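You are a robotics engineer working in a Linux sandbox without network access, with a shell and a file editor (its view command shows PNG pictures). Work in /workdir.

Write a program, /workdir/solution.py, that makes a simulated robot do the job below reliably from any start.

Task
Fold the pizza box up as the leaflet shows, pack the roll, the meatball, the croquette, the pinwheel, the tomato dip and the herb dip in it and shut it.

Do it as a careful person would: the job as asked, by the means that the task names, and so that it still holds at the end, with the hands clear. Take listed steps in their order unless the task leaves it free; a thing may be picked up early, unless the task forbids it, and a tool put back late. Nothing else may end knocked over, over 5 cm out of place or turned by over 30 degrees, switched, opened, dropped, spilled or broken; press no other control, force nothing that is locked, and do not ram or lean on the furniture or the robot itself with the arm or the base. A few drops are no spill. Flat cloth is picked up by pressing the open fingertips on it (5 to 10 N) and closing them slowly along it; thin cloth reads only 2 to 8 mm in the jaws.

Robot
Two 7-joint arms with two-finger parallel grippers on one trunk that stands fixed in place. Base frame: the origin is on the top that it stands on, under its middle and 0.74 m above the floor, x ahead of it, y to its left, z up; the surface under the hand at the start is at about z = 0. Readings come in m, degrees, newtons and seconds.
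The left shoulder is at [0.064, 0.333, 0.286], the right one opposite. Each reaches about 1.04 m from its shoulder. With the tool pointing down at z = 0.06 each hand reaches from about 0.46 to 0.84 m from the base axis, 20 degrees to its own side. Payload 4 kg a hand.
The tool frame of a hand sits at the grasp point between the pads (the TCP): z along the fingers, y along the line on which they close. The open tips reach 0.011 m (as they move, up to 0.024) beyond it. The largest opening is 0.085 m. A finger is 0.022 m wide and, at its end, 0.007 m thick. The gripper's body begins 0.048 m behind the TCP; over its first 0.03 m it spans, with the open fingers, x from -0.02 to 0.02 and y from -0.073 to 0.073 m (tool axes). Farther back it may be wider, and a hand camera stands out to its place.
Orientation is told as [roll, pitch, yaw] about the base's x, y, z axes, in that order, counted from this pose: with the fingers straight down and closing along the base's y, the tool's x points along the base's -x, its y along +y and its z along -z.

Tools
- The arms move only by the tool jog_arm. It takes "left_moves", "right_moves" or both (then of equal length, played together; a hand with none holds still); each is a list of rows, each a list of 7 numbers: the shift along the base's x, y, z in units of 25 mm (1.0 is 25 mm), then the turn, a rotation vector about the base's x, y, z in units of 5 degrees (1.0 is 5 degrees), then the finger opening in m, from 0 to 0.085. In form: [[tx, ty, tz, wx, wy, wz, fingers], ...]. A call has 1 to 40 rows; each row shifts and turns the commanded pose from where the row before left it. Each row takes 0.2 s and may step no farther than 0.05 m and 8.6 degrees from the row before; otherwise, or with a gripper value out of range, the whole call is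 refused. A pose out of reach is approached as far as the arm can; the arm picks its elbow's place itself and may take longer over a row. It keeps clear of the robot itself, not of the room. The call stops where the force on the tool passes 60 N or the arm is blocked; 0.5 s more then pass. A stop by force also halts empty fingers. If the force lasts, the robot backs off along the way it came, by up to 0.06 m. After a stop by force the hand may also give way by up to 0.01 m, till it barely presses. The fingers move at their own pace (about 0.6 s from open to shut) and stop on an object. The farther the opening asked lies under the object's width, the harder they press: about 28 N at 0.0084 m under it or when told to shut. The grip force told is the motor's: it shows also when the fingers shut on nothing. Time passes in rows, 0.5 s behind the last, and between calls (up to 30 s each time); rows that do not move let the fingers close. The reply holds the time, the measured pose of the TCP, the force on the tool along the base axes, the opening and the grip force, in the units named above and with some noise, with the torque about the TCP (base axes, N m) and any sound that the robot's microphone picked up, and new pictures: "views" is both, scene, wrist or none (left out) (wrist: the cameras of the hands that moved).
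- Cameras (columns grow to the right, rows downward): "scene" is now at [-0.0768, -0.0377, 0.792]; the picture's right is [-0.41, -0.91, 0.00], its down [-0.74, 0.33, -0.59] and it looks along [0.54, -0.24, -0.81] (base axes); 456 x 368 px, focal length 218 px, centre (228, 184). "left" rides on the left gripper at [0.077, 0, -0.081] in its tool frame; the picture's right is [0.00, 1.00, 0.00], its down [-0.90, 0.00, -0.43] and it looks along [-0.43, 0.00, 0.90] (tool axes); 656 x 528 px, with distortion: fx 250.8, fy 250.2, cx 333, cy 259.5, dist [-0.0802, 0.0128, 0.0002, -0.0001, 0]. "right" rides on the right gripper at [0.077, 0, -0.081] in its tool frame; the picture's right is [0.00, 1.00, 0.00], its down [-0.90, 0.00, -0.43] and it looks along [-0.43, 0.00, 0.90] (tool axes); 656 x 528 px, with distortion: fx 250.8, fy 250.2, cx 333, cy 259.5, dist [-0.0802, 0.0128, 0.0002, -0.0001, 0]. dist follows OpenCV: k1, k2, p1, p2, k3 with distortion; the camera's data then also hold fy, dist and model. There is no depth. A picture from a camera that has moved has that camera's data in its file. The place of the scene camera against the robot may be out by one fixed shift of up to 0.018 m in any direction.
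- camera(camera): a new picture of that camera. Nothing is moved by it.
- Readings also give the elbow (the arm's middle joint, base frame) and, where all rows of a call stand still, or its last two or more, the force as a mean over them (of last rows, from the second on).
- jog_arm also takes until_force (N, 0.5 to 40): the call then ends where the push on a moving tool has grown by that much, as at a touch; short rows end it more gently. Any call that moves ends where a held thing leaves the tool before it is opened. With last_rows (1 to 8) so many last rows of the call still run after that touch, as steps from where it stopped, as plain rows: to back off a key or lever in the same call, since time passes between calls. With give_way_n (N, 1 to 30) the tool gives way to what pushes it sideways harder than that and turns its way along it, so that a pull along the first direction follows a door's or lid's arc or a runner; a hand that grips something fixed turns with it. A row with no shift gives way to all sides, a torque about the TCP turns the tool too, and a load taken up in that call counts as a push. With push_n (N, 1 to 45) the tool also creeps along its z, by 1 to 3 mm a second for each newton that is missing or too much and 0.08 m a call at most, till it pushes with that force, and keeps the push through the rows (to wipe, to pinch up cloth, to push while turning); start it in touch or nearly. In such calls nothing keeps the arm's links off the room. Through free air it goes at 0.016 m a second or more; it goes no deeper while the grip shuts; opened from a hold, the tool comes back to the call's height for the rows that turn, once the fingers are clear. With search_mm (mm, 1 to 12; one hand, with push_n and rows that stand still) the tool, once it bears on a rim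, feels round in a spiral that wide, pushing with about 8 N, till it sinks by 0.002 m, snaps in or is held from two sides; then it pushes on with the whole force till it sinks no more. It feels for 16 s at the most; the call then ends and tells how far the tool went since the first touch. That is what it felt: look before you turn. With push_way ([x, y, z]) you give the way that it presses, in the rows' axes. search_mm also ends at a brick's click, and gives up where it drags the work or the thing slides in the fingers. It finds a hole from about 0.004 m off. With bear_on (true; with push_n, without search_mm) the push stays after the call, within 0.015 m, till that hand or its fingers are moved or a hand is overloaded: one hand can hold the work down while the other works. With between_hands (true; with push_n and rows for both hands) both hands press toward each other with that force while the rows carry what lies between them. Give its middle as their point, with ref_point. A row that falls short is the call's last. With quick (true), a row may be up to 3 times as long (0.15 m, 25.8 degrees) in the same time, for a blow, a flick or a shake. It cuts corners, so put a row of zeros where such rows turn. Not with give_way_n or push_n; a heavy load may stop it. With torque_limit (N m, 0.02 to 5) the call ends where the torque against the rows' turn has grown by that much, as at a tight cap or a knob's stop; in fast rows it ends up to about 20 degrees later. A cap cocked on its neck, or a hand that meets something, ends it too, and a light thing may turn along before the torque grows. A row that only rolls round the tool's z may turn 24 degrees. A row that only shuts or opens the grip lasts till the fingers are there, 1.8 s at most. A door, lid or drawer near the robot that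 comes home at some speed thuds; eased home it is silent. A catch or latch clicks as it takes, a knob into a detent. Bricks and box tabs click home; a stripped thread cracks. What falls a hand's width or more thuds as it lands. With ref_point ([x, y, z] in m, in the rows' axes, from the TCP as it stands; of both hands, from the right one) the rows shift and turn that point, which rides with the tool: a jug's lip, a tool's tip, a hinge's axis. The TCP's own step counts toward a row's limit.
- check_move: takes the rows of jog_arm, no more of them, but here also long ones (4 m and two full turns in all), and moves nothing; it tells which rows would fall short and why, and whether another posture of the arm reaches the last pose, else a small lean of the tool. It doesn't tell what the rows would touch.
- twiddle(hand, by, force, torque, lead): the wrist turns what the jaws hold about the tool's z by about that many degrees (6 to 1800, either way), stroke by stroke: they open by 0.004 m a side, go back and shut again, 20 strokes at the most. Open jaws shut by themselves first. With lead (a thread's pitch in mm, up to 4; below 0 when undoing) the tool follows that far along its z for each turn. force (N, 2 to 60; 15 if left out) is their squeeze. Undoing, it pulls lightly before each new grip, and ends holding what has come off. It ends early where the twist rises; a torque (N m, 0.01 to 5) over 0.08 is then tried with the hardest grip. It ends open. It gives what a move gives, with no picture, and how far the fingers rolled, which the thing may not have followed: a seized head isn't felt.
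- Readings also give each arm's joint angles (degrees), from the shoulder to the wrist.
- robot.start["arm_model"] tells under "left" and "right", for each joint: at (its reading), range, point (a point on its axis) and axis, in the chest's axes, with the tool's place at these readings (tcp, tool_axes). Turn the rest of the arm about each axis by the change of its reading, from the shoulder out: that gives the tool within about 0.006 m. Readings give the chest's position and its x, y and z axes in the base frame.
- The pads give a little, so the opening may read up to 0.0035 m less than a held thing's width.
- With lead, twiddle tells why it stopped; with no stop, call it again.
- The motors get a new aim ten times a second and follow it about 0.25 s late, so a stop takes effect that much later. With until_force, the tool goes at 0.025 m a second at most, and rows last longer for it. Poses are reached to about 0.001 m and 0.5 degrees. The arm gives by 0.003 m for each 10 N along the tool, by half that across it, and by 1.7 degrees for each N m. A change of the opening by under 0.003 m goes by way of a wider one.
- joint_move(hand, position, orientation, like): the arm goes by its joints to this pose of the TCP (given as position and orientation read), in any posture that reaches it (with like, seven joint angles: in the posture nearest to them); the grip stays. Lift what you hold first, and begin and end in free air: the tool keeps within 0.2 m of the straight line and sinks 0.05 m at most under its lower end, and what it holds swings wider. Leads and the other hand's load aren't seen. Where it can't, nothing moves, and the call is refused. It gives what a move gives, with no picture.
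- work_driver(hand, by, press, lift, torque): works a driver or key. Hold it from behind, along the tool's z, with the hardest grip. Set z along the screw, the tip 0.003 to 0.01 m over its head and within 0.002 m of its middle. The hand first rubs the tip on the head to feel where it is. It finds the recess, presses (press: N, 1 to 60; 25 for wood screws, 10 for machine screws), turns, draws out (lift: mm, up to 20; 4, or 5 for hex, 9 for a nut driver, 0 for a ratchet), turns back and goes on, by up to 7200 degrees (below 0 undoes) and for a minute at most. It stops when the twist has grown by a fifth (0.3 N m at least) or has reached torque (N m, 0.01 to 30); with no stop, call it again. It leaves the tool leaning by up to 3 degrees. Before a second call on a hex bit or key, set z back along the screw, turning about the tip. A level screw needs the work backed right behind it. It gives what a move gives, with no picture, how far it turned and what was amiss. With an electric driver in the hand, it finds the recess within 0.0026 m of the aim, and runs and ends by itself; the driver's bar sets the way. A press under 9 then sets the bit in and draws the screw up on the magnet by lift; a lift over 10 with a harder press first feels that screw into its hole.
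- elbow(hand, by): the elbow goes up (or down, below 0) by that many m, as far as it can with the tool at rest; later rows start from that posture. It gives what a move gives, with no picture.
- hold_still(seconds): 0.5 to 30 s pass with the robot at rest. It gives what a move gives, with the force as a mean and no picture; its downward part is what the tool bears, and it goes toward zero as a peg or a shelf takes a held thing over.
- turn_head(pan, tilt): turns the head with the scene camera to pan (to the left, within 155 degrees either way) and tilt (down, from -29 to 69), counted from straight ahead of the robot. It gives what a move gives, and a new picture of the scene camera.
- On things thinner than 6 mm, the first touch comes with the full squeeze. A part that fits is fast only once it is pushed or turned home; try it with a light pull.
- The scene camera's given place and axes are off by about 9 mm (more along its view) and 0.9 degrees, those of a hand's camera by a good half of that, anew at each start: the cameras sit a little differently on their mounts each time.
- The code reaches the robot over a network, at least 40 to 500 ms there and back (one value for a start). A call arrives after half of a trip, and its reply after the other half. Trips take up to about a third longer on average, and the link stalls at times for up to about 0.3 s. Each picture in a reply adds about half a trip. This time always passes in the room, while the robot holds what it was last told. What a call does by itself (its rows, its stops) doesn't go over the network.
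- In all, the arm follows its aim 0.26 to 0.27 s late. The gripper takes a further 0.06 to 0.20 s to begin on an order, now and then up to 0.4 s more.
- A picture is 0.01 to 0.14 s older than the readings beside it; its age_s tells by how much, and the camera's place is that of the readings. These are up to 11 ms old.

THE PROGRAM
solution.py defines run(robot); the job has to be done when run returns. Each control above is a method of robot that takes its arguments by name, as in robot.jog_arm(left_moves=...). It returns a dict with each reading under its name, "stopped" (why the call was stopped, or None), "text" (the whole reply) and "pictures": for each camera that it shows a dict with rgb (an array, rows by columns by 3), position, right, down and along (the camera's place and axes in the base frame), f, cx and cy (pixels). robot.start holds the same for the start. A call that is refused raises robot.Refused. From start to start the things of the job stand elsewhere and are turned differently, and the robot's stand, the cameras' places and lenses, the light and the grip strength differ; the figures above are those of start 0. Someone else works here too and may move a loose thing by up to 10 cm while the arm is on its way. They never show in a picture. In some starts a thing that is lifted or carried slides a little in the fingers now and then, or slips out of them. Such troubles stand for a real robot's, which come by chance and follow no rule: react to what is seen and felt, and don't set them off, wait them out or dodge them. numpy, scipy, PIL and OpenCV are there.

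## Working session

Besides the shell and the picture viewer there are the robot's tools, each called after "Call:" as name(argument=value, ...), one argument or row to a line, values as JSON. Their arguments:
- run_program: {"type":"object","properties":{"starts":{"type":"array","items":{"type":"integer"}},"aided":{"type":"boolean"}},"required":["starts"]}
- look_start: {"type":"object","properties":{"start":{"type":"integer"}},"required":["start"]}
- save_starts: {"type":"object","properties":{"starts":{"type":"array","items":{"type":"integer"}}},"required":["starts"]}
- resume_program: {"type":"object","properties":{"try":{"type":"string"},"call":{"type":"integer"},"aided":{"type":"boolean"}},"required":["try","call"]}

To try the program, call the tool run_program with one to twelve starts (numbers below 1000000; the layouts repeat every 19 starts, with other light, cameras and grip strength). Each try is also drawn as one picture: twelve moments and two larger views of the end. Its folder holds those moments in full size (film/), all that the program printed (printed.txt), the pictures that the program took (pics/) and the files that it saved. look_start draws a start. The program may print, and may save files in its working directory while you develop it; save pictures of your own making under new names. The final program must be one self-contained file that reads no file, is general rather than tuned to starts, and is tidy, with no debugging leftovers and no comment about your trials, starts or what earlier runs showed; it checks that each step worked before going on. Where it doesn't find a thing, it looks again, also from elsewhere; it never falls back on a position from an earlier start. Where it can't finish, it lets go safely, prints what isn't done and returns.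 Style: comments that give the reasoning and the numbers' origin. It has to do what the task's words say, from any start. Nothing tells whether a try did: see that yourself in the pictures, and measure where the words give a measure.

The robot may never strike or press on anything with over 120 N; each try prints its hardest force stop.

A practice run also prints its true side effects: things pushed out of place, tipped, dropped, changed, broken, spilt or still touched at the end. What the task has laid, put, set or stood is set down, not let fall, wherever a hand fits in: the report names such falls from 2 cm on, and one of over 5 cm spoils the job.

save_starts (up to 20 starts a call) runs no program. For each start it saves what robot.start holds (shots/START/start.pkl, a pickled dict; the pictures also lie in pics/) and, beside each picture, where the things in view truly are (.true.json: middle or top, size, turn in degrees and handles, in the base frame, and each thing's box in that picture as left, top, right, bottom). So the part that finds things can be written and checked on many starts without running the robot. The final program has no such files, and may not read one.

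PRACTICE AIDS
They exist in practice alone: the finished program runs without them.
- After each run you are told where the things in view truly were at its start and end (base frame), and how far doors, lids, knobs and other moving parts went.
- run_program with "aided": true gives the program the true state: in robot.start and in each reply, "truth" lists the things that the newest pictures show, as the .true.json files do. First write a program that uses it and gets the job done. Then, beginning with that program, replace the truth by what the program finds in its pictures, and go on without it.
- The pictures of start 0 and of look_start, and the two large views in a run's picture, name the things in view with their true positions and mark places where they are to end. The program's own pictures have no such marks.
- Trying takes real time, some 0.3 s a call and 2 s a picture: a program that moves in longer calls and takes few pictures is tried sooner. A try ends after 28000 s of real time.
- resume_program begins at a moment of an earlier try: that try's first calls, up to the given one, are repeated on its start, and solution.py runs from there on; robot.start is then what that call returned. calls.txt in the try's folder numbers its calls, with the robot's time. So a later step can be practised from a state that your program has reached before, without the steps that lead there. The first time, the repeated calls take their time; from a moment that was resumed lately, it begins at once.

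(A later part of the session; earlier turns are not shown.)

Call:
run_program(
  starts=[38,39,41,44,48,49,51,56],
  aided=true,
)

```text
start 38: the program ran to its end; ended at 1626 s after 847 calls; force stops 0; side effects: none; picture: runs/065_start38/film.png
truly, at the start (base frame, m): pizza box middle [0.235, -0.25, 0.002], turned 81.0 degrees; roll middle [0.266, -0.54, 0.019], turned 39.0 degrees; pizza box inside top [0.233, -0.25, 0.003], turned 81.0 degrees; meatball middle [0.216, -0.488, 0.019], turned 39.0 degrees; croquette middle [0.208, -0.596, 0.017], turned 39.0 degrees; pinwheel middle [0.158, -0.544, 0.014], turned 39.0 degrees; tomato dip middle [0.379, -0.023, 0.015], turned 41.0 degrees; herb dip middle [0.228, -0.03, 0.015], turned -113.0 degrees; baking tray middle [0.212, -0.542, 0.006], turned 134.0 degrees; pizza box leaflet middle [-0.082, -0.623, 0.133], turned 100.0 degrees; pizza box right front ear middle [0.35, -0.15, 0.002], turned to 0.0 degrees (shut 90.0, open 0.0); pizza box inner wall middle [0.376, -0.272, 0.002], turned to 0.0 degrees (shut 90.0, open 0.0); pizza box wall top middle [0.354, -0.269, 0.002], turned to -0.0 degrees (shut 90.0, open 0.0); pin wheel middle [0.3, 0.11, 0.006], turned -79.0 degrees; pizza box front wall middle [0.331, -0.265, 0.002], turned to -0.0 degrees (shut 90.0, open 0.0); pizza box right side middle [0.253, -0.135, 0.002], turned to 0.0 degrees (shut 90.0, open 0.0)
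truly, at the end (base frame, m): pizza box inside top [0.332, -0.026, 0.003], turned 172.0 degrees; pizza box wall top middle [0.343, 0.048, 0.042], turned to 88.4 degrees (shut 90.0, open 0.0); pizza box lid middle [0.332, -0.029, 0.038], turned to 92.2 degrees (shut 90.0, open 0.0); pizza box inner wall middle [0.342, 0.044, 0.022], turned to 90.5 degrees (shut 90.0, open 0.0); pizza box front wall middle [0.343, 0.051, 0.022], turned to 89.2 degrees (shut 90.0, open 0.0); pizza box lid flap middle [0.341, 0.038, 0.019], turned to 97.9 degrees (shut 90.0, open 0.0); pizza box right lid wing middle [0.24, -0.014, 0.023], turned to 87.2 degrees (shut 90.0, open 0.0); pizza box left lid wing middle [0.424, -0.041, 0.023], turned to 87.2 degrees (shut 90.0, open 0.0); pizza box right side middle [0.237, -0.011, 0.022], turned to 89.7 degrees (shut 90.0, open 0.0); pizza box left side middle [0.428, -0.038, 0.022], turned to 89.3 degrees (shut 90.0, open 0.0); pizza box back wall middle [0.322, -0.1, 0.022], turned to 90.6 degrees (shut 90.0, open 0.0); pin wheel middle [0.3, 0.11, 0.006], turned -79.0 degrees; pin wheel middle [0.21, 0.11, 0.006], turned -57.0 degrees; pin wheel middle [0.3, 0.2, 0.006], turned -90.0 degrees; pin wheel middle [0.21, 0.2, 0.006], turned -68.0 degrees; pin wheel middle [0.12, 0.11, 0.006], turned -35.0 degrees
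truly, parts that move: pizza box right front ear turns from 90 (shut) to 0 (open) degrees: 0 at the start, -70.4 to 172 on the way, 89.5 at the end; pizza box inner wall turns from 90 (shut) to 0 (open) degrees: 0 at the start, -1.4 to 103.7 on the way, 90.5 at the end; pizza box wall top turns from 90 (shut) to 0 (open) degrees: -0 at the start, -0 to 98.7 on the way, 88.4 at the end; pizza box front wall turns from 90 (shut) to 0 (open) degrees: -0 at the start, -0.1 to 91 on the way, 89.2 at the end; pizza box right side turns from 90 (shut) to 0 (open) degrees: 0 at the start, -0.1 to 158.3 on the way, 89.7 at the end; pizza box left front ear turns from 90 (shut) to 0 (open) degrees: 0 at the start, -74.8 to 172 on the way, 89.5 at the end; pizza box left side turns from 90 (shut) to 0 (open) degrees: 0 at the start, 0 to 159.6 on the way, 89.3 at the end; pizza box right back ear turns from 90 (shut) to 0 (open) degrees: 0 at the start, -70.4 to 171.3 on the way, 89.9 at the end
Trying again: the herb dip is not between the fingers
Trying again: the right wing rests at only 55 degrees

start 39: the program ran to its end; ended at 667 s after 319 calls; force stops 0; side effects: pizza box is still touched; picture: runs/065_start39/film.png
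truly, at the start (base frame, m): pizza box middle [0.264, -0.312, 0.002], turned 75.0 degrees; roll middle [0.336, -0.582, 0.019], turned 101.0 degrees; pizza box inside top [0.263, -0.312, 0.003], turned 75.0 degrees; meatball middle [0.267, -0.601, 0.019], turned 101.0 degrees; croquette middle [0.358, -0.658, 0.017], turned 101.0 degrees; pinwheel middle [0.289, -0.678, 0.014], turned 101.0 degrees; tomato dip middle [0.368, -0.029, 0.015], turned 97.0 degrees; herb dip middle [0.261, -0.094, 0.015], turned -43.0 degrees; pizza box leaflet middle [0.043, -0.694, 0.133], turned 102.0 degrees; baking tray middle [0.312, -0.63, 0.006], turned -164.0 degrees; pizza box right front ear middle [0.389, -0.225, 0.002], turned to 0.0 degrees (shut 90.0, open 0.0); pizza box right side middle [0.294, -0.2, 0.002], turned to 0.0 degrees (shut 90.0, open 0.0); pin wheel middle [0.3, 0.11, 0.006], turned -79.0 degrees; pizza box right back ear middle [0.201, -0.175, 0.002], turned to 0.0 degrees (shut 90.0, open 0.0); pizza box wall top middle [0.38, -0.343, 0.002], turned to -0.0 degrees (shut 90.0, open 0.0); pizza box inner wall middle [0.403, -0.349, 0.002], turned to 0.0 degrees (shut 90.0, open 0.0)
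truly, at the end (base frame, m): pizza box middle [0.364, -0.111, 0.001], turned 171.0 degrees; pizza box inside top [0.364, -0.112, 0.003], turned 171.0 degrees; croquette middle [0.358, -0.658, 0.017], turned 101.0 degrees; pinwheel middle [0.289, -0.678, 0.014], turned 101.0 degrees; tomato dip middle [0.379, 0.149, 0.015], turned 112.0 degrees; herb dip middle [-0.13, -0.12, 0.015], turned -148.0 degrees; pizza box left side middle [0.46, -0.126, 0.022], turned to 88.7 degrees (shut 90.0, open 0.0); pizza box left back ear middle [0.426, -0.194, 0.022], turned to 91.0 degrees (shut 90.0, open 0.0); pizza box back wall middle [0.349, -0.206, 0.001], turned to 0.2 degrees (shut 90.0, open 0.0); pizza box left front ear middle [0.446, -0.05, 0.022], turned to 91.0 degrees (shut 90.0, open 0.0); pizza box right side middle [0.267, -0.095, 0.022], turned to 85.9 degrees (shut 90.0, open 0.0); pizza box right back ear middle [0.278, -0.171, 0.023], turned to 90.5 degrees (shut 90.0, open 0.0); pizza box front wall middle [0.379, -0.015, 0.002], turned to 0.2 degrees (shut 90.0, open 0.0); pizza box right front ear middle [0.303, -0.027, 0.023], turned to 90.6 degrees (shut 90.0, open 0.0); pizza box wall top middle [0.383, 0.008, 0.002], turned to -0.0 degrees (shut 90.0, open 0.0); pizza box inner wall middle [0.386, 0.031, 0.002], turned to -0.0 degrees (shut 90.0, open 0.0)
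truly, parts that move: pizza box right front ear turns from 90 (shut) to 0 (open) degrees: 0 at the start, -68.1 to 171.4 on the way, 90.6 at the end; pizza box right side turns from 90 (shut) to 0 (open) degrees: 0 at the start, 0 to 157.8 on the way, 85.9 at the end; pizza box right back ear turns from 90 (shut) to 0 (open) degrees: 0 at the start, -68 to 170.8 on the way, 90.5 at the end; pizza box wall top turns from 90 (shut) to 0 (open) degrees: -0 at the start, -0 to -0 on the way, -0 at the end; pizza box inner wall turns from 90 (shut) to 0 (open) degrees: 0 at the start, 0 to 0 on the way, -0 at the end; pizza box left front ear turns from 90 (shut) to 0 (open) degrees: 0 at the start, -72.9 to 172 on the way, 91 at the end; pizza box front wall turns from 90 (shut) to 0 (open) degrees: -0 at the start, -0 to 0.4 on the way, 0.2 at the end; pizza box left side turns from 90 (shut) to 0 (open) degrees: 0 at the start, 0 to 159 on the way, 88.7 at the end
Trying again: a move was stopped: a pose was out of reach
Trying again: a move was stopped: a pose was out of reach
Trying again: a move was stopped: a pose was out of reach

start 41: the program ran to its end; ended at 1478 s after 752 calls; force stops 0; side effects: none; picture: runs/065_start41/film.png
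truly, at the start (base frame, m): pizza box middle [0.247, -0.353, 0.002], turned 76.0 degrees; roll middle [0.279, -0.558, 0.019], turned 66.0 degrees; pizza box inside top [0.245, -0.353, 0.003], turned 76.0 degrees; meatball middle [0.211, -0.535, 0.019], turned 66.0 degrees; croquette middle [0.253, -0.634, 0.017], turned 66.0 degrees; pinwheel middle [0.185, -0.61, 0.014], turned 66.0 degrees; tomato dip middle [0.343, -0.105, 0.015], turned 113.0 degrees; herb dip middle [0.139, -0.047, 0.015], turned -104.0 degrees; pizza box leaflet middle [-0.035, -0.736, 0.133], turned 74.0 degrees; baking tray middle [0.232, -0.584, 0.006], turned 161.0 degrees; pizza box right front ear middle [0.37, -0.264, 0.002], turned to 0.0 degrees (shut 90.0, open 0.0); pin wheel middle [0.3, 0.06, 0.006], turned -79.0 degrees; pizza box left front ear middle [0.314, -0.49, 0.002], turned to 0.0 degrees (shut 90.0, open 0.0); pizza box right side middle [0.275, -0.24, 0.002], turned to 0.0 degrees (shut 90.0, open 0.0); pizza box left side middle [0.219, -0.466, 0.002], turned to 0.0 degrees (shut 90.0, open 0.0); pin wheel middle [0.3, 0.15, 0.006], turned -90.0 degrees
truly, at the end (base frame, m): pizza box inside top [0.367, -0.091, 0.003], turned 144.0 degrees; pizza box wall top middle [0.41, -0.029, 0.042], turned to 84.2 degrees (shut 90.0, open 0.0); pizza box lid middle [0.365, -0.093, 0.038], turned to 92.2 degrees (shut 90.0, open 0.0); pizza box inner wall middle [0.408, -0.032, 0.023], turned to 94.7 degrees (shut 90.0, open 0.0); pizza box front wall middle [0.412, -0.027, 0.022], turned to 89.3 degrees (shut 90.0, open 0.0); pizza box lid flap middle [0.405, -0.037, 0.019], turned to 97.2 degrees (shut 90.0, open 0.0); pizza box left lid wing middle [0.441, -0.145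, 0.023], turned to 87.1 degrees (shut 90.0, open 0.0); pizza box right lid wing middle [0.291, -0.037, 0.023], turned to 87.1 degrees (shut 90.0, open 0.0); pizza box left side middle [0.446, -0.145, 0.022], turned to 89.3 degrees (shut 90.0, open 0.0); pizza box right side middle [0.289, -0.033, 0.022], turned to 89.3 degrees (shut 90.0, open 0.0); pizza box back wall middle [0.323, -0.151, 0.022], turned to 90.6 degrees (shut 90.0, open 0.0); pin wheel middle [0.3, 0.06, 0.006], turned -79.0 degrees; pin wheel middle [0.21, 0.06, 0.006], turned -57.0 degrees; pin wheel middle [0.3, 0.15, 0.006], turned -90.0 degrees; pin wheel middle [0.21, 0.15, 0.006], turned -68.0 degrees; pin wheel middle [0.12, 0.06, 0.006], turned -35.0 degrees
truly, parts that move: pizza box right front ear turns from 90 (shut) to 0 (open) degrees: 0 at the start, -68.8 to 170.7 on the way, 89.5 at the end; pizza box left front ear turns from 90 (shut) to 0 (open) degrees: 0 at the start, -72.9 to 171.6 on the way, 89.5 at the end; pizza box right side turns from 90 (shut) to 0 (open) degrees: 0 at the start, -0.1 to 158.1 on the way, 89.3 at the end; pizza box left side turns from 90 (shut) to 0 (open) degrees: 0 at the start, 0 to 159.2 on the way, 89.3 at the end; pizza box front wall turns from 90 (shut) to 0 (open) degrees: -0 at the start, -0 to 91.2 on the way, 89.3 at the end; pizza box wall top turns from 90 (shut) to 0 (open) degrees: -0 at the start, -0 to 98.2 on the way, 84.2 at the end; pizza box inner wall turns from 90 (shut) to 0 (open) degrees: 0 at the start, 0 to 109.5 on the way, 94.7 at the end; pizza box left back ear turns from 90 (shut) to 0 (open) degrees: 0 at the start, -72.9 to 169.3 on the way, 90.1 at the end

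start 44: the program ran to its end; ended at 1862 s after 776 calls; force stops 0; side effects: none; picture: runs/065_start44/film.png
truly, at the start (base frame, m): pizza box middle [0.22, -0.276, 0.002], turned 76.0 degrees; roll middle [0.165, -0.533, 0.019], turned 124.0 degrees; pizza box inside top [0.218, -0.276, 0.003], turned 76.0 degrees; meatball middle [0.11, -0.578, 0.019], turned 124.0 degrees; croquette middle [0.216, -0.595, 0.017], turned 124.0 degrees; pinwheel middle [0.16, -0.64, 0.014], turned 124.0 degrees; tomato dip middle [0.365, -0.117, 0.015], turned 67.0 degrees; herb dip middle [0.15, -0.023, 0.015], turned -91.0 degrees; pizza box leaflet middle [-0.08, -0.638, 0.133], turned 96.0 degrees; baking tray middle [0.163, -0.587, 0.006], turned -141.0 degrees; pizza box right front ear middle [0.343, -0.188, 0.002], turned to 0.0 degrees (shut 90.0, open 0.0); pin wheel middle [0.3, 0.11, 0.006], turned -79.0 degrees; pizza box right side middle [0.248, -0.163, 0.002], turned to 0.0 degrees (shut 90.0, open 0.0); pizza box inner wall middle [0.358, -0.312, 0.002], turned to 0.0 degrees (shut 90.0, open 0.0)
truly, at the end (base frame, m): pizza box inside top [0.342, -0.048, 0.003], turned 164.0 degrees; pizza box wall top middle [0.364, 0.024, 0.042], turned to 84.2 degrees (shut 90.0, open 0.0); pizza box lid middle [0.342, -0.051, 0.038], turned to 92.2 degrees (shut 90.0, open 0.0); pizza box inner wall middle [0.362, 0.021, 0.023], turned to 94.7 degrees (shut 90.0, open 0.0); pizza box front wall middle [0.364, 0.028, 0.022], turned to 89.3 degrees (shut 90.0, open 0.0); pizza box lid flap middle [0.361, 0.015, 0.019], turned to 98.3 degrees (shut 90.0, open 0.0); pizza box right lid wing middle [0.253, -0.023, 0.023], turned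 to 87.2 degrees (shut 90.0, open 0.0); pizza box left lid wing middle [0.431, -0.075, 0.023], turned to 87.2 degrees (shut 90.0, open 0.0); pizza box right side middle [0.25, -0.019, 0.022], turned to 89.4 degrees (shut 90.0, open 0.0); pizza box left side middle [0.436, -0.073, 0.022], turned to 89.6 degrees (shut 90.0, open 0.0); pizza box back wall middle [0.321, -0.119, 0.022], turned to 90.6 degrees (shut 90.0, open 0.0); pin wheel middle [0.3, 0.11, 0.006], turned -79.0 degrees; pin wheel middle [0.21, 0.11, 0.006], turned -57.0 degrees; pin wheel middle [0.3, 0.2, 0.006], turned -90.0 degrees; pin wheel middle [0.21, 0.2, 0.006], turned -68.0 degrees; pin wheel middle [0.12, 0.11, 0.006], turned -35.0 degrees
truly, parts that move: pizza box right front ear turns from 90 (shut) to 0 (open) degrees: 0 at the start, -69.5 to 171.5 on the way, 89.5 at the end; pizza box right side turns from 90 (shut) to 0 (open) degrees: 0 at the start, -0.1 to 158 on the way, 89.4 at the end; pizza box inner wall turns from 90 (shut) to 0 (open) degrees: 0 at the start, -1.4 to 109.2 on the way, 94.7 at the end; pizza box left front ear turns from 90 (shut) to 0 (open) degrees: 0 at the start, -72.9 to 172 on the way, 89.5 at the end; pizza box wall top turns from 90 (shut) to 0 (open) degrees: -0 at the start, -0 to 98.6 on the way, 84.2 at the end; pizza box front wall turns from 90 (shut) to 0 (open) degrees: -0 at the start, -0.1 to 90.9 on the way, 89.3 at the end; pizza box left side turns from 90 (shut) to 0 (open) degrees: 0 at the start, 0 to 159 on the way, 89.6 at the end; pizza box right back ear turns from 90 (shut) to 0 (open) degrees: 0 at the start, -69.4 to 171.7 on the way, 91.9 at the end

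start 48: the program ran to its end; ended at 1299 s after 666 calls; force stops 0; side effects: none; picture: runs/065_start48/film.png
truly, at the start (base frame, m): pizza box middle [0.22, -0.289, 0.002], turned 84.0 degrees; roll middle [0.189, -0.584, 0.019], turned -90.0 degrees; pizza box inside top [0.218, -0.288, 0.003], turned 84.0 degrees; meatball middle [0.26, -0.577, 0.019], turned -90.0 degrees; croquette middle [0.181, -0.504, 0.017], turned -90.0 degrees; pinwheel middle [0.253, -0.498, 0.014], turned -90.0 degrees; tomato dip middle [0.302, -0.101, 0.015], turned -126.0 degrees; herb dip middle [0.119, -0.096, 0.015], turned 20.0 degrees; pin wheel middle [0.25, 0.11, 0.006], turned -79.0 degrees; pizza box right front ear middle [0.329, -0.183, 0.002], turned to 0.0 degrees (shut 90.0, open 0.0); pizza box leaflet middle [-0.044, -0.639, 0.133], turned 102.0 degrees; pizza box right side middle [0.232, -0.172, 0.002], turned to 0.0 degrees (shut 90.0, open 0.0); baking tray middle [0.221, -0.541, 0.006], turned 5.0 degrees; pin wheel middle [0.25, 0.2, 0.006], turned -90.0 degrees; pin wheel middle [0.16, 0.11, 0.006], turned -57.0 degrees; pizza box right back ear middle [0.136, -0.163, 0.002], turned to 0.0 degrees (shut 90.0, open 0.0)
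truly, at the end (base frame, m): pizza box middle [0.301, -0.05, 0.002], turned 173.0 degrees; pizza box inside top [0.301, -0.052, 0.003], turned 173.0 degrees; pinwheel middle [0.253, -0.498, 0.014], turned -90.0 degrees; tomato dip middle [-0.13, -0.119, 0.015], turned 130.0 degrees; herb dip middle [0.24, -0.69, 0.015], turned -130.0 degrees; pizza box inner wall middle [0.31, 0.031, 0.045], turned to 67.5 degrees (shut 90.0, open 0.0); pizza box wall top middle [0.313, 0.051, 0.036], turned to 45.7 degrees (shut 90.0, open 0.0); pizza box right back ear middle [0.216, -0.115, 0.024], turned to 88.5 degrees (shut 90.0, open 0.0); pizza box front wall middle [0.311, 0.039, 0.017], turned to 51.1 degrees (shut 90.0, open 0.0); pizza box right side middle [0.202, -0.039, 0.021], turned to 81.6 degrees (shut 90.0, open 0.0); pizza box right front ear middle [0.235, 0.031, 0.025], turned to 89.5 degrees (shut 90.0, open 0.0); pizza box left front ear middle [0.382, 0.014, 0.023], turned to 90.9 degrees (shut 90.0, open 0.0); pizza box back wall middle [0.29, -0.146, 0.002], turned to 0.0 degrees (shut 90.0, open 0.0); pin wheel middle [0.25, 0.11, 0.006], turned -79.0 degrees; pizza box left side middle [0.399, -0.061, 0.022], turned to 85.5 degrees (shut 90.0, open 0.0); pizza box left back ear middle [0.368, -0.131, 0.023], turned to 90.1 degrees (shut 90.0, open 0.0)
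truly, parts that move: pizza box right front ear turns from 90 (shut) to 0 (open) degrees: 0 at the start, -53.4 to 170.2 on the way, 89.5 at the end; pizza box right side turns from 90 (shut) to 0 (open) degrees: 0 at the start, 0 to 153.8 on the way, 81.6 at the end; pizza box right back ear turns from 90 (shut) to 0 (open) degrees: 0 at the start, -53.4 to 168.8 on the way, 88.5 at the end; pizza box left front ear turns from 90 (shut) to 0 (open) degrees: 0 at the start, -72.9 to 172 on the way, 90.9 at the end; pizza box inner wall turns from 90 (shut) to 0 (open) degrees: 0 at the start, -1.5 to 114.1 on the way, 67.5 at the end; pizza box wall top turns from 90 (shut) to 0 (open) degrees: -0 at the start, -0 to 81.6 on the way, 45.7 at the end; pizza box front wall turns from 90 (shut) to 0 (open) degrees: -0 at the start, -0.1 to 92 on the way, 51.1 at the end; pizza box left side turns from 90 (shut) to 0 (open) degrees: 0 at the start, 0 to 159.2 on the way, 85.5 at the end
Trying again: the front wall rests at only 53 degrees
Trying again: the front wall rests at only 47 degrees
Trying again: the front wall rests at only 49 degrees

start 49: the program ran to its end; ended at 1865 s after 797 calls; force stops 2, the hardest at 68 N; side effects: pizza box lid is still touched; picture: runs/065_start49/film.png
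truly, at the start (base frame, m): pizza box middle [0.195, -0.081, 0.002], turned -107.0 degrees; roll middle [0.205, 0.095, 0.019], turned -23.0 degrees; pizza box inside top [0.197, -0.082, 0.003], turned -107.0 degrees; meatball middle [0.227, 0.164, 0.019], turned -23.0 degrees; croquette middle [0.129, 0.119, 0.017], turned -23.0 degrees; pinwheel middle [0.151, 0.188, 0.014], turned -23.0 degrees; tomato dip middle [0.204, -0.409, 0.015], turned 6.0 degrees; herb dip middle [0.278, -0.312, 0.015], turned -162.0 degrees; pizza box leaflet middle [0.494, 0.236, 0.133], turned -99.0 degrees; pizza box left lid wing middle [0.409, -0.034, 0.002], turned to 0.0 degrees (shut 90.0, open 0.0); pizza box left back ear middle [0.321, 0.002, 0.002], turned to 0.0 degrees (shut 90.0, open 0.0); pizza box lid middle [0.375, -0.136, 0.002], turned to 0.0 degrees (shut 90.0, open 0.0); pizza box right lid wing middle [0.347, -0.239, 0.002], turned to 0.0 degrees (shut 90.0, open 0.0); pizza box lid flap middle [0.459, -0.161, 0.002], turned to 0.0 degrees (shut 90.0, open 0.0); pizza box left side middle [0.229, 0.03, 0.002], turned to 0.0 degrees (shut 90.0, open 0.0); pizza box back wall middle [0.288, -0.109, 0.002], turned to -0.0 degrees (shut 90.0, open 0.0)
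truly, at the end (base frame, m): pizza box middle [0.46, -0.13, 0.002], turned 159.0 degrees; pinwheel middle [0.411, -0.087, 0.013], turned -13.0 degrees; herb dip middle [0.464, -0.11, 0.018], turned 101.0 degrees; pizza box lid flap middle [0.46, -0.127, 0.156], turned to 98.8 degrees (shut 90.0, open 0.0); pizza box lid middle [0.444, -0.172, 0.104], turned to 34.1 degrees (shut 90.0, open 0.0); pizza box left lid wing middle [0.543, -0.198, 0.101], turned to 44.2 degrees (shut 90.0, open 0.0); pizza box right lid wing middle [0.353, -0.125, 0.1], turned to 53.5 degrees (shut 90.0, open 0.0); pizza box back wall middle [0.432, -0.203, 0.022], turned to 85.2 degrees (shut 90.0, open 0.0); pizza box left side middle [0.55, -0.164, 0.022], turned to 87.9 degrees (shut 90.0, open 0.0); pizza box wall top middle [0.486, -0.061, 0.043], turned to 74.6 degrees (shut 90.0, open 0.0); pizza box right side middle [0.369, -0.095, 0.022], turned to 89.2 degrees (shut 90.0, open 0.0); pizza box inner wall middle [0.484, -0.064, 0.024], turned to 104.0 degrees (shut 90.0, open 0.0); pizza box front wall middle [0.487, -0.058, 0.022], turned to 89.5 degrees (shut 90.0, open 0.0); baking tray middle [0.178, 0.142, 0.006], turned 72.0 degrees; pizza box leaflet middle [0.494, 0.236, 0.133], turned -99.0 degrees; pin wheel middle [0.28, -0.51, 0.006], turned 145.0 degrees
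truly, parts that move: pizza box left lid wing turns from 90 (shut) to 0 (open) degrees: 0 at the start, 0 to 71.6 on the way, 44.2 at the end; pizza box left back ear turns from 90 (shut) to 0 (open) degrees: 0 at the start, -69.9 to 170.8 on the way, 91.4 at the end; pizza box lid turns from 90 (shut) to 0 (open) degrees: 0 at the start, -0.2 to 45.5 on the way, 34.1 at the end; pizza box right lid wing turns from 90 (shut) to 0 (open) degrees: 0 at the start, 0 to 92.3 on the way, 53.5 at the end; pizza box lid flap turns from 90 (shut) to 0 (open) degrees: 0 at the start, 0 to 172 on the way, 98.8 at the end; pizza box left side turns from 90 (shut) to 0 (open) degrees: 0 at the start, 0 to 158.3 on the way, 87.9 at the end; pizza box back wall turns from 90 (shut) to 0 (open) degrees: -0 at the start, -0.2 to 91.2 on the way, 85.2 at the end; pizza box right back ear turns from 90 (shut) to 0 (open) degrees: 0 at the start, -69.9 to 171.7 on the way, 92.1 at the end
Trying again: a move was stopped: stopped in row 19 (right hand): the force on the tool passed its limit at 64 N (the readings are from after the stop); the commanded pose is now the measured one
Trying again: the box is not where it was
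Trying again: a move was stopped: stopped in row 19 (right hand): the force on the tool passed its limit at 68 N (the readings are from after the stop); the commanded pose is now the measured one

start 51: the program ran to its end; ended at 1416 s after 781 calls; force stops 1, the hardest at 69 N; side effects: none; picture: runs/065_start51/film.png
truly, at the start (base frame, m): pizza box middle [0.336, -0.41, 0.002], turned 98.0 degrees; roll middle [0.154, -0.715, 0.019], turned -112.0 degrees; pizza box inside top [0.334, -0.411, 0.003], turned 98.0 degrees; meatball middle [0.222, -0.736, 0.019], turned -112.0 degrees; croquette middle [0.177, -0.639, 0.017], turned -112.0 degrees; pinwheel middle [0.246, -0.66, 0.014], turned -112.0 degrees; tomato dip middle [0.304, -0.141, 0.015], turned -159.0 degrees; herb dip middle [0.024, -0.138, 0.015], turned 136.0 degrees; pizza box leaflet middle [-0.094, -0.658, 0.133], turned 84.0 degrees; baking tray middle [0.2, -0.688, 0.006], turned -17.0 degrees; pin wheel middle [0.3, 0.06, 0.006], turned -79.0 degrees; pizza box left lid wing middle [0.162, -0.544, 0.002], turned to 0.0 degrees (shut 90.0, open 0.0); pizza box right front ear middle [0.416, -0.281, 0.002], turned to 0.0 degrees (shut 90.0, open 0.0); pin wheel middle [0.3, 0.15, 0.006], turned -90.0 degrees; pizza box left back ear middle [0.258, -0.54, 0.002], turned to 0.0 degrees (shut 90.0, open 0.0); wheel spacer middle [0.325, 0.24, 0.005], turned -90.0 degrees
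truly, at the end (base frame, m): pizza box inside top [0.39, -0.102, 0.003], turned 150.0 degrees; pizza box wall top middle [0.428, -0.037, 0.042], turned to 81.9 degrees (shut 90.0, open 0.0); pizza box lid middle [0.389, -0.104, 0.038], turned to 92.3 degrees (shut 90.0, open 0.0); pizza box inner wall middle [0.426, -0.04, 0.023], turned to 97.0 degrees (shut 90.0, open 0.0); pizza box front wall middle [0.429, -0.034, 0.022], turned to 89.3 degrees (shut 90.0, open 0.0); pizza box lid flap middle [0.423, -0.045, 0.019], turned to 96.9 degrees (shut 90.0, open 0.0); pizza box right lid wing middle [0.309, -0.056, 0.023], turned to 87.1 degrees (shut 90.0, open 0.0); pizza box left lid wing middle [0.47, -0.149, 0.023], turned to 87.1 degrees (shut 90.0, open 0.0); pizza box right side middle [0.307, -0.052, 0.022], turned to 89.3 degrees (shut 90.0, open 0.0); pizza box left side middle [0.475, -0.149, 0.022], turned to 89.3 degrees (shut 90.0, open 0.0); pizza box back wall middle [0.353, -0.167, 0.022], turned to 90.4 degrees (shut 90.0, open 0.0); pin wheel middle [0.3, 0.06, 0.006], turned -79.0 degrees; pin wheel middle [0.21, 0.06, 0.006], turned -57.0 degrees; pin wheel middle [0.3, 0.15, 0.006], turned -90.0 degrees; pin wheel middle [0.21, 0.15, 0.006], turned -68.0 degrees; pin wheel middle [0.12, 0.06, 0.006], turned -35.0 degrees
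truly, parts that move: pizza box left lid wing turns from 90 (shut) to 0 (open) degrees: 0 at the start, 0 to 87.1 on the way, 87.1 at the end; pizza box right front ear turns from 90 (shut) to 0 (open) degrees: 0 at the start, -70.6 to 171.1 on the way, 89.5 at the end; pizza box left back ear turns from 90 (shut) to 0 (open) degrees: 0 at the start, -73.2 to 172 on the way, 90.5 at the end; pizza box front wall turns from 90 (shut) to 0 (open) degrees: -0 at the start, -0.1 to 90.9 on the way, 89.3 at the end; pizza box back wall turns from 90 (shut) to 0 (open) degrees: -0 at the start, -0.4 to 91 on the way, 90.4 at the end; pizza box right side turns from 90 (shut) to 0 (open) degrees: 0 at the start, 0 to 158.4 on the way, 89.3 at the end; pizza box wall top turns from 90 (shut) to 0 (open) degrees: -0 at the start, -0 to 98.7 on the way, 81.9 at the end; pizza box left side turns from 90 (shut) to 0 (open) degrees: 0 at the start, 0 to 159.2 on the way, 89.3 at the end
Trying again: a move was stopped: stopped in row 18 (right hand): the force on the tool passed its limit at 69 N (the readings are from after the stop); the commanded pose is now the measured one

start 56: the program ran to its end; ended at 1669 s after 752 calls; force stops 1, the hardest at 70 N; side effects: pizza box lid is still touched; picture: runs/065_start56/film.png
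truly, at the start (base frame, m): pizza box middle [0.215, -0.147, 0.002], turned -71.0 degrees; roll middle [0.181, 0.205, 0.019], turned -102.0 degrees; pizza box inside top [0.217, -0.146, 0.003], turned -71.0 degrees; meatball middle [0.252, 0.197, 0.019], turned -102.0 degrees; croquette middle [0.19, 0.285, 0.017], turned -102.0 degrees; pinwheel middle [0.261, 0.276, 0.014], turned -102.0 degrees; tomato dip middle [0.295, -0.363, 0.015], turned 159.0 degrees; herb dip middle [0.192, -0.42, 0.015], turned 108.0 degrees; pizza box leaflet middle [0.467, 0.262, 0.133], turned -80.0 degrees; pizza box left lid wing middle [0.361, 0.017, 0.002], turned to 0.0 degrees (shut 90.0, open 0.0); pizza box lid flap middle [0.476, -0.057, 0.002], turned to 0.0 degrees (shut 90.0, open 0.0); pizza box lid middle [0.393, -0.085, 0.002], turned to 0.0 degrees (shut 90.0, open 0.0); pizza box left back ear middle [0.268, -0.005, 0.002], turned to 0.0 degrees (shut 90.0, open 0.0); pizza box right lid wing middle [0.431, -0.186, 0.002], turned to 0.0 degrees (shut 90.0, open 0.0); pizza box right back ear middle [0.344, -0.225, 0.002], turned to 0.0 degrees (shut 90.0, open 0.0); pizza box back wall middle [0.307, -0.115, 0.002], turned to -0.0 degrees (shut 90.0, open 0.0)
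truly, at the end (base frame, m): pizza box middle [0.43, -0.099, 0.002], turned 140.0 degrees; roll middle [0.488, -0.114, 0.018], turned 144.0 degrees; pinwheel middle [0.4, -0.04, 0.013], turned -157.0 degrees; herb dip middle [0.444, -0.077, 0.018], turned -174.0 degrees; pizza box lid flap middle [0.433, -0.095, 0.155], turned to 98.5 degrees (shut 90.0, open 0.0); pizza box lid middle [0.402, -0.132, 0.103], turned to 33.8 degrees (shut 90.0, open 0.0); pizza box left lid wing middle [0.488, -0.19, 0.1], turned to 44.4 degrees (shut 90.0, open 0.0); pizza box right lid wing middle [0.331, -0.058, 0.1], turned to 49.6 degrees (shut 90.0, open 0.0); pizza box left side middle [0.504, -0.161, 0.022], turned to 88.0 degrees (shut 90.0, open 0.0); pizza box back wall middle [0.38, -0.159, 0.022], turned to 86.3 degrees (shut 90.0, open 0.0); pizza box wall top middle [0.477, -0.043, 0.042], turned to 76.2 degrees (shut 90.0, open 0.0); pizza box right side middle [0.356, -0.037, 0.022], turned to 89.1 degrees (shut 90.0, open 0.0); pizza box inner wall middle [0.475, -0.046, 0.024], turned to 102.4 degrees (shut 90.0, open 0.0); pizza box front wall middle [0.479, -0.04, 0.022], turned to 89.5 degrees (shut 90.0, open 0.0); pizza box leaflet middle [0.468, 0.262, 0.133], turned -79.0 degrees; baking tray middle [0.221, 0.241, 0.006], turned -7.0 degrees
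truly, parts that move: pizza box left lid wing turns from 90 (shut) to 0 (open) degrees: 0 at the start, 0 to 69.6 on the way, 44.4 at the end; pizza box lid flap turns from 90 (shut) to 0 (open) degrees: 0 at the start, 0 to 172 on the way, 98.5 at the end; pizza box lid turns from 90 (shut) to 0 (open) degrees: 0 at the start, -0.2 to 45.5 on the way, 33.8 at the end; pizza box left back ear turns from 90 (shut) to 0 (open) degrees: 0 at the start, -73.6 to 170 on the way, 90.7 at the end; pizza box right lid wing turns from 90 (shut) to 0 (open) degrees: 0 at the start, 0 to 83.5 on the way, 49.6 at the end; pizza box right back ear turns from 90 (shut) to 0 (open) degrees: 0 at the start, -71.3 to 169.4 on the way, 90.1 at the end; pizza box back wall turns from 90 (shut) to 0 (open) degrees: -0 at the start, -0.2 to 90.9 on the way, 86.3 at the end; pizza box right side turns from 90 (shut) to 0 (open) degrees: 0 at the start, 0 to 158.6 on the way, 89.1 at the end
Trying again: a move was stopped: stopped in row 19 (right hand): the force on the tool passed its limit at 70 N (the readings are from after the stop); the commanded pose is now the measured one
Trying again: no hand can move the box
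Trying again: no hand can move the box
```

```bash
cd /workdir; ./lg -s 065 | cut -c1-170; ./lc 065_39 285 305 all
```

```text
## 065_start38: 30 marks; == press the lid shut at call 847
FAILED #48 cleared : the herb dip is not between the fingers
FAILED #795 tuck in the wings : the right wing rests at only 55 degrees
DONE
END 1626s cpu 142 mem 370
## 065_start39: 12 marks; == straighten the right side at call 314
FAILED #315 raise the front wall : a move was stopped: a pose was out of reach
EXC Failed('a move was stopped: a pose was out of reach') ['work:2132', 'recover:2101', 'let_go:2094', 'rise:1571', 'move:308', 'play:298']
EXC2 Failed('a move was stopped: a pose was out of reach')
END 667s cpu 69 mem 367
## 065_start41: 30 marks; == press the lid shut at call 752
DONE
END 1477s cpu 107 mem 360
## 065_start44: 30 marks; == press the lid shut at call 776
DONE
END 1859s cpu 109 mem 356
## 065_start48: 14 marks; == moved at call 478
FAILED #460 roll the front wall over and lock it : the front wall rests at only 53 degrees
FAILED #541 roll the front wall over and lock it : the front wall rests at only 47 degrees
FAILED #602 roll the front wall over and lock it : the front wall rests at only 49 degrees
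FAILED #664 roll the front wall over and lock it : the front wall rests at only 51 degrees
EXC Failed('the front wall rests at only 51 degrees') ['work:2139', 'g:2249', 'g:2248', 'do:2149', 'lock_front:1961', 'finish:1847']
END 1299s cpu 153 mem 358
## 065_start49: 30 marks; == moved at call 764
FAILED #739 tuck in the wings : a move was stopped: stopped in row 19 (right hand): the force on the tool passed its limit at 64 N (the readings are from after the stop);
FAILED #791 tuck in the wings : a move was stopped: stopped in row 19 (right hand): the force on the tool passed its limit at 68 N (the readings are from after the stop);
FAILED #797 moved : no hand can move the box
EXC Failed('no hand can move the box') ['work:2137', 'g:2249', 'g:2248', 'move_box:1668', 'follow:1649']
END 1862s cpu 146 mem 357
## 065_start51: 30 marks; == press the lid shut at call 781
FAILED #727 tuck in the wings : a move was stopped: stopped in row 18 (right hand): the force on the tool passed its limit at 69 N (the readings are from after the stop);
DONE
END 1415s cpu 105 mem 355
## 065_start56: 27 marks; == pack the pinwheel at call 709
FAILED #740 tuck in the wings : a move was stopped: stopped in row 19 (right hand): the force on the tool passed its limit at 70 N (the readings are from after the stop);
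FAILED #746 moved : no hand can move the box
FAILED #749 moved : no hand can move the box
FAILED #752 moved : no hand can move the box
EXC Failed('no hand can move the box') ['work:2137', 'g:2249', 'g:2248', 'move_box:1668', 'follow:1649']
END 1641s cpu 144 mem 362
.#285 straighten l[-122. 29.4 22.] F[0.4 -0.1 0.2] H43 
.#286 rise l[-122.8 30.6 76.6] F[0.8 -1.1 -0.1] H44 
L#289 (364,-112,171.0) met91/91/91/91 err[0. -0.6] -0.1 LS=89(89)
== straighten the left side at call 289
-#290 rise r[39.6 20.4 7.1] F[0.8 0. 4.5] 
.#291 rise r[38.9 21.3 75.3] F[0.2 -0.3 0.8] 
.#292 retreat l[-114. -35.3 110.6] JM[43 49 -3 63 1 70 143]
.#293 retreat l[-103.6 -332.2 281.3] JM[15 23 -1 77 1 80 119]
.#294 retreat l[-107.6 -339.2 219.5] JM[14 26 -2 84 1 70 119]
.#295 approach r[-39.8 20.2 74.9] JM[39 30 1 111 16 43 60]
L#298 (364,-112,171.0) met97/97 err[-0.1 -0.3] -0.1
.#299 bear_on r[-39.9 20.5 8.7] F[0.3 0.1 -0.2] 
.#300 press r[-40.3 20.5 4.2] F[2.5 5.2 19.1] 
.#301 press r[-40.4 20.6 4.] F[2.9 2.5 35.9] 
.#302 press r[-40.4 20.5 4.] F[2. 3.4 39.6] 
.#303 press r[-40.4 20.5 3.8] F[0.6 0.7 41.1] 
.#304 approach l[27.2 -353.5 294.9] JM[12 6 -3 99 0 76 120]
.#305 approach l[200.3 -52.9 130.5] JM[73 20 -2 114 4 46 112]
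```

```bash
cd /workdir && tail -14 runs/065_start39/log.txt | sed 's/  */ /g' | cut -c1-330; tail -8 runs/065_start39/calls.txt | cut -c1-400
```

```text
L#309 (364,-112,170.9) met96/95 err[-0.2 -0.1] -0.3
.#310 656s straighten l[122.4 30.3 22. ] w0.2 F[-1.1 0.3 0. ] H42 
.#311 658s rise l[121.8 30.1 75.9] w0.2 F[-1.2 0.2 -0.4] H41 
L#314 (364,-112,170.9) met97/97/97/97 err[-0.2 -0.1] -0.3 RS=85(86)
== straighten the right side at call 314
!#315 663s rise l[121.9 29.7 90.5] w0.2 F[-0.4 -0.4 -0.2] H40 left hand out of reach, approached as far as the arm can: row 4 (row 4: the arm would meet the other arm; short by 0.007 m and 0.0 degrees)
FAILED #315 raise the front wall : a move was stopped: a pose was out of reach
!#316 664s rise l[121.9 29.6 90.3] w0.2 F[0.7 0. 1. ] H40 left hand out of reach, approached as far as the arm can: row 2 (row 2: the arm would meet the other arm; short by 0.005 m and 0.0 degrees)
!#317 665s rise l[121.9 29.7 90.3] w0.2 F[-0.8 -0. 0.2] H41 left hand out of reach, approached as far as the arm can: row 2 (row 2: the arm would meet the other arm; short by 0.005 m and 0.0 degrees)
!#318 666s rise l[121.9 29.7 90.3] w0.2 F[ 0.2 0.5 -0.1] H41 left hand out of reach, approached as far as the arm can: row 2 (row 2: the arm would meet the other arm; short by 0.004 m and 0.0 degrees)
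EXC Failed('a move was stopped: a pose was out of reach') ['work:2132', 'recover:2101', 'let_go:2094', 'rise:1571', 'move:308', 'play:298']
!#319 667s rise l[122. 29.6 91.6] w0.2 F[ 0. -0.2 -0.9] H41 left hand out of reach, approached as far as the arm can: row 2 (row 2: the arm would meet the other arm; short by 0.005 m and 0.0 degrees)
EXC2 Failed('a move was stopped: a pose was out of reach')
END 667s cpu 69 mem 367
312 658.0 s camera
313 658.3 s camera
314 658.6 s camera
315 662.8 s jog_arm
316 663.9 s jog_arm
317 665.0 s jog_arm
318 666.1 s jog_arm
319 667.3 s jog_arm
```

```bash
cd /workdir && ./lc 065_56 710 752 all; ./lc 065_51 712 730 all;  ./lc 065_49 726 742 all
```

```text
.#710 rise r[57.6 -26.6 169.7] w53.9 F[-0.3 0.9 0.5] 
.#711 retreat r[233.2 140. 330.4] JM[73 4 -2 95 0 81 -60]
.#712 approach l[225.5 -243.2 359.6] JM[15 13 0 77 0 89 -60]
.#713 approach l[-22.1 -74.5 203.9] JM[36 43 -1 59 -13 82 -72]
.#714 approach l[-30.2 -63.9 169.8] JM[38 45 -1 61 -13 78 -72]
L#717 (399,-102,127.2) met97/97 err[0.7 -0.3] 0.1
.#718 bear_on l[-30.7 -63.6 50.5] F[0.4 -0.3 0.5] 
.#719 press l[-30.5 -64.6 45.4] F[1. 1. 6.] 
.#720 press l[-30.6 -64.5 45.3] F[1.4 0.6 9.6] 
.#721 press l[-30.6 -64.5 45.1] F[2.7 0.2 13.4] 
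.#722 press l[-30.7 -64.5 45.1] F[2.2 -0.1 14.3] 
.#723 press l[-30.7 -64.6 45.1] F[-0.8 0.5 14.6] 
.#724 approach H15 r[231.6 138.2 330.8] w85.2 F[-0.3 -0.3 0.] 
.#725 approach r[-83.2 230.6 170.1] JM[-5 6 4 130 -11 57 -115]
L#728 (399,-103,127.5) met96/97 err[0.6 -0.1] 0.3
.#729 tuck_wings H16 r[-82.3 229.2 92.1] w85.2 F[0.2 -0.1 -0.2] 
.#730 tuck_wings H15 r[-82.9 28.7 126.4] w85.2 F[0.7 1.4 0.5] 
.#731 tuck_wings H16 r[-82.9 10.7 113.] w85.2 F[0.8 1.5 0.5] 
.#732 tuck_wings l[-29.7 -109.8 84.1] F[0.1 -0.2 0.6] 
.#733 tuck_wings l[-49.1 -104.6 117.1] JM[39 50 0 60 -6 71 -74]
.#734 tuck_wings l[203. -53.2 132.] JM[40 13 -2 125 -3 34 14]
.#735 tuck_wings l[157.6 6.6 89.1] JM[52 22 -1 122 1 28 0]
L#738 (400,-103,127.4) met96/96 err[0.1 -0.3] -0.0 BW=91(91) L=38(38) F=97(99)
.#739 tuck_wings l[132. 6.7 88.6] F[-0.3 -0.8 0.8] 
!#740 tuck_wings l[106.8 -13.8 57.] F[3.7 -0.8 -1.2] r[-59.4 -11. 97.9] w85.6 F[-2.6 0.1 3.3] stopped in row 19 (right hand): the force on the tool pa
FAILED #740 tuck in the wings : a move was stopped: stopped in row 19 (right hand): the force on the tool passed its limit at 70 N (the readings are f
.#741 rise H1 r[-58.5 -9.1 166.9] w85.1 F[0.1 -0.1 -0.2] 
-#742 rise l[102.8 -12.7 60.8] F[0.9 -0.1 1.9] 
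.#743 rise l[102.7 -12.8 172.2] F[0.3 0.1 -0.7] 
L#746 (428,-100,139.6) met96/97 err[1. 0.6] -0.6 WT=85(76) IW=94(102)
PLAN 7s (428,-100,140) 0 | (428,-120,134) 2
FAILED #746 moved : no hand can move the box
L#749 (429,-100,140.0) met97/96 err[0.1 -0.2] -0.2 WT=85(76) IW=94(102)
PLAN 7s (429,-100,140) 0 | (429,-120,134) 2
FAILED #749 moved : no hand can move the box
L#752 (429,-100,140.0) met97/96 err[0.1 -0.2] -0.1 WT=85(76) IW=94(102)
PLAN 7s (429,-100,140) 0 | (429,-120,134) 2
FAILED #752 moved : no hand can move the box
EXC Failed('no hand can move the box') ['work:2137', 'g:2249', 'g:2248', 'move_box:1668', 'follow:1649']
END cpu 144 mem 362
.#712 approach r[-83.2 230.9 169.7] JM[-10 5 3 131 -8 58 -107]
L#715 (357,-110,133.4) met96/96 err[-0.1 -0.1] -0.1 F=77(97)
.#716 tuck_wings H16 r[-83.4 230.5 91.2] w85.1 F[0.2 0.2 0.1] 
.#717 tuck_wings H16 r[-83.7 30.3 128.5] w84.9 F[-0.7 1. 0.5] 
.#718 tuck_wings H16 r[-83.6 10.2 112.] w84.9 F[1.1 1.2 0.6] 
.#719 tuck_wings l[-29.6 -109.6 84.1] F[0.1 0.3 -0.3] 
.#720 tuck_wings l[-12.9 -128.4 123.5] JM[39 40 1 80 -8 61 -78]
.#721 tuck_wings l[192.3 -55.1 125.3] JM[51 12 -2 128 2 32 -8]
.#722 tuck_wings l[157.8 6.7 88.4] JM[62 22 -1 124 6 27 -21]
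L#725 (357,-110,133.3) met94/95 err[-0.4 -0.2] -0.2 BW=90(91) L=40(39) F=79(97)
.#726 tuck_wings l[133.9 5.8 88.4] F[0.7 0.7 0.5] 
!#727 tuck_wings l[106.5 -12.9 59.2] F[4.8 -1. -1.3] r[-58.2 -8.7 97.8] w84.9 F[-2.8 1. 4.8] stopped in row 18 (right hand): the force on the tool pas
FAILED #727 tuck in the wings : a move was stopped: stopped in row 18 (right hand): the force on the tool passed its limit at 69 N (the readings are f
.#728 rise H1 r[-56.9 -7.8 168.7] w84.9 F[0.8 0.3 0.8] 
.#729 rise l[102.4 -11.2 61.6] F[0.1 0.5 0.2] 
.#730 rise l[102.1 -11.2 172.2] F[1.3 0.2 -0.2] 
L#727 (417,-140,144.9) met97/97 err[0.8 0.4] -0.0 LW=41(44)
.#728 tuck_wings H15 r[-83.1 231.1 91.7] w85.1 F[0.1 0.1 -0.6] 
.#729 tuck_wings H16 r[-83.6 29.3 128.3] w85.1 F[0.6 1. 0.3] 
.#730 tuck_wings H14 r[-83.9 10.8 112.8] w85.1 F[0. 0.1 1.] 
.#731 tuck_wings l[-29.8 -110. 83.6] F[-0.6 -0.2 -0.8] 
.#732 tuck_wings l[-50.1 -98.3 133.3] JM[40 49 1 60 -7 72 -92]
.#733 tuck_wings l[155.8 -7. 188.5] JM[61 18 0 104 4 51 -28]
.#734 tuck_wings l[157.9 7. 89.4] JM[63 28 1 111 6 34 -32]
L#737 (418,-140,145.1) met96/96 err[0.2 0.1] 0.2 BW=90(91) L=38(38)
.#738 tuck_wings l[133.7 6.4 89.2] F[-0.2 0.5 -0.5] 
!#739 tuck_wings l[104.4 -9.3 64.1] F[3.9 -0.4 0.3] r[-58.9 -6.9 94.5] w85.1 F[-3.1 -1.2 1.] stopped in row 19 (right hand): the force on the tool pas
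FAILED #739 tuck in the wings : a move was stopped: stopped in row 19 (right hand): the force on the tool passed its limit at 64 N (the readings are f
.#740 rise H1 r[-59.4 -4.9 168.7] w85.1 F[0.4 -0.2 0.4] 
.#741 rise l[100.3 -7.8 67.7] F[0.6 0.5 0.6] 
.#742 rise l[100.1 -6.5 172.9] F[1.3 0.4 -0.3] 
```

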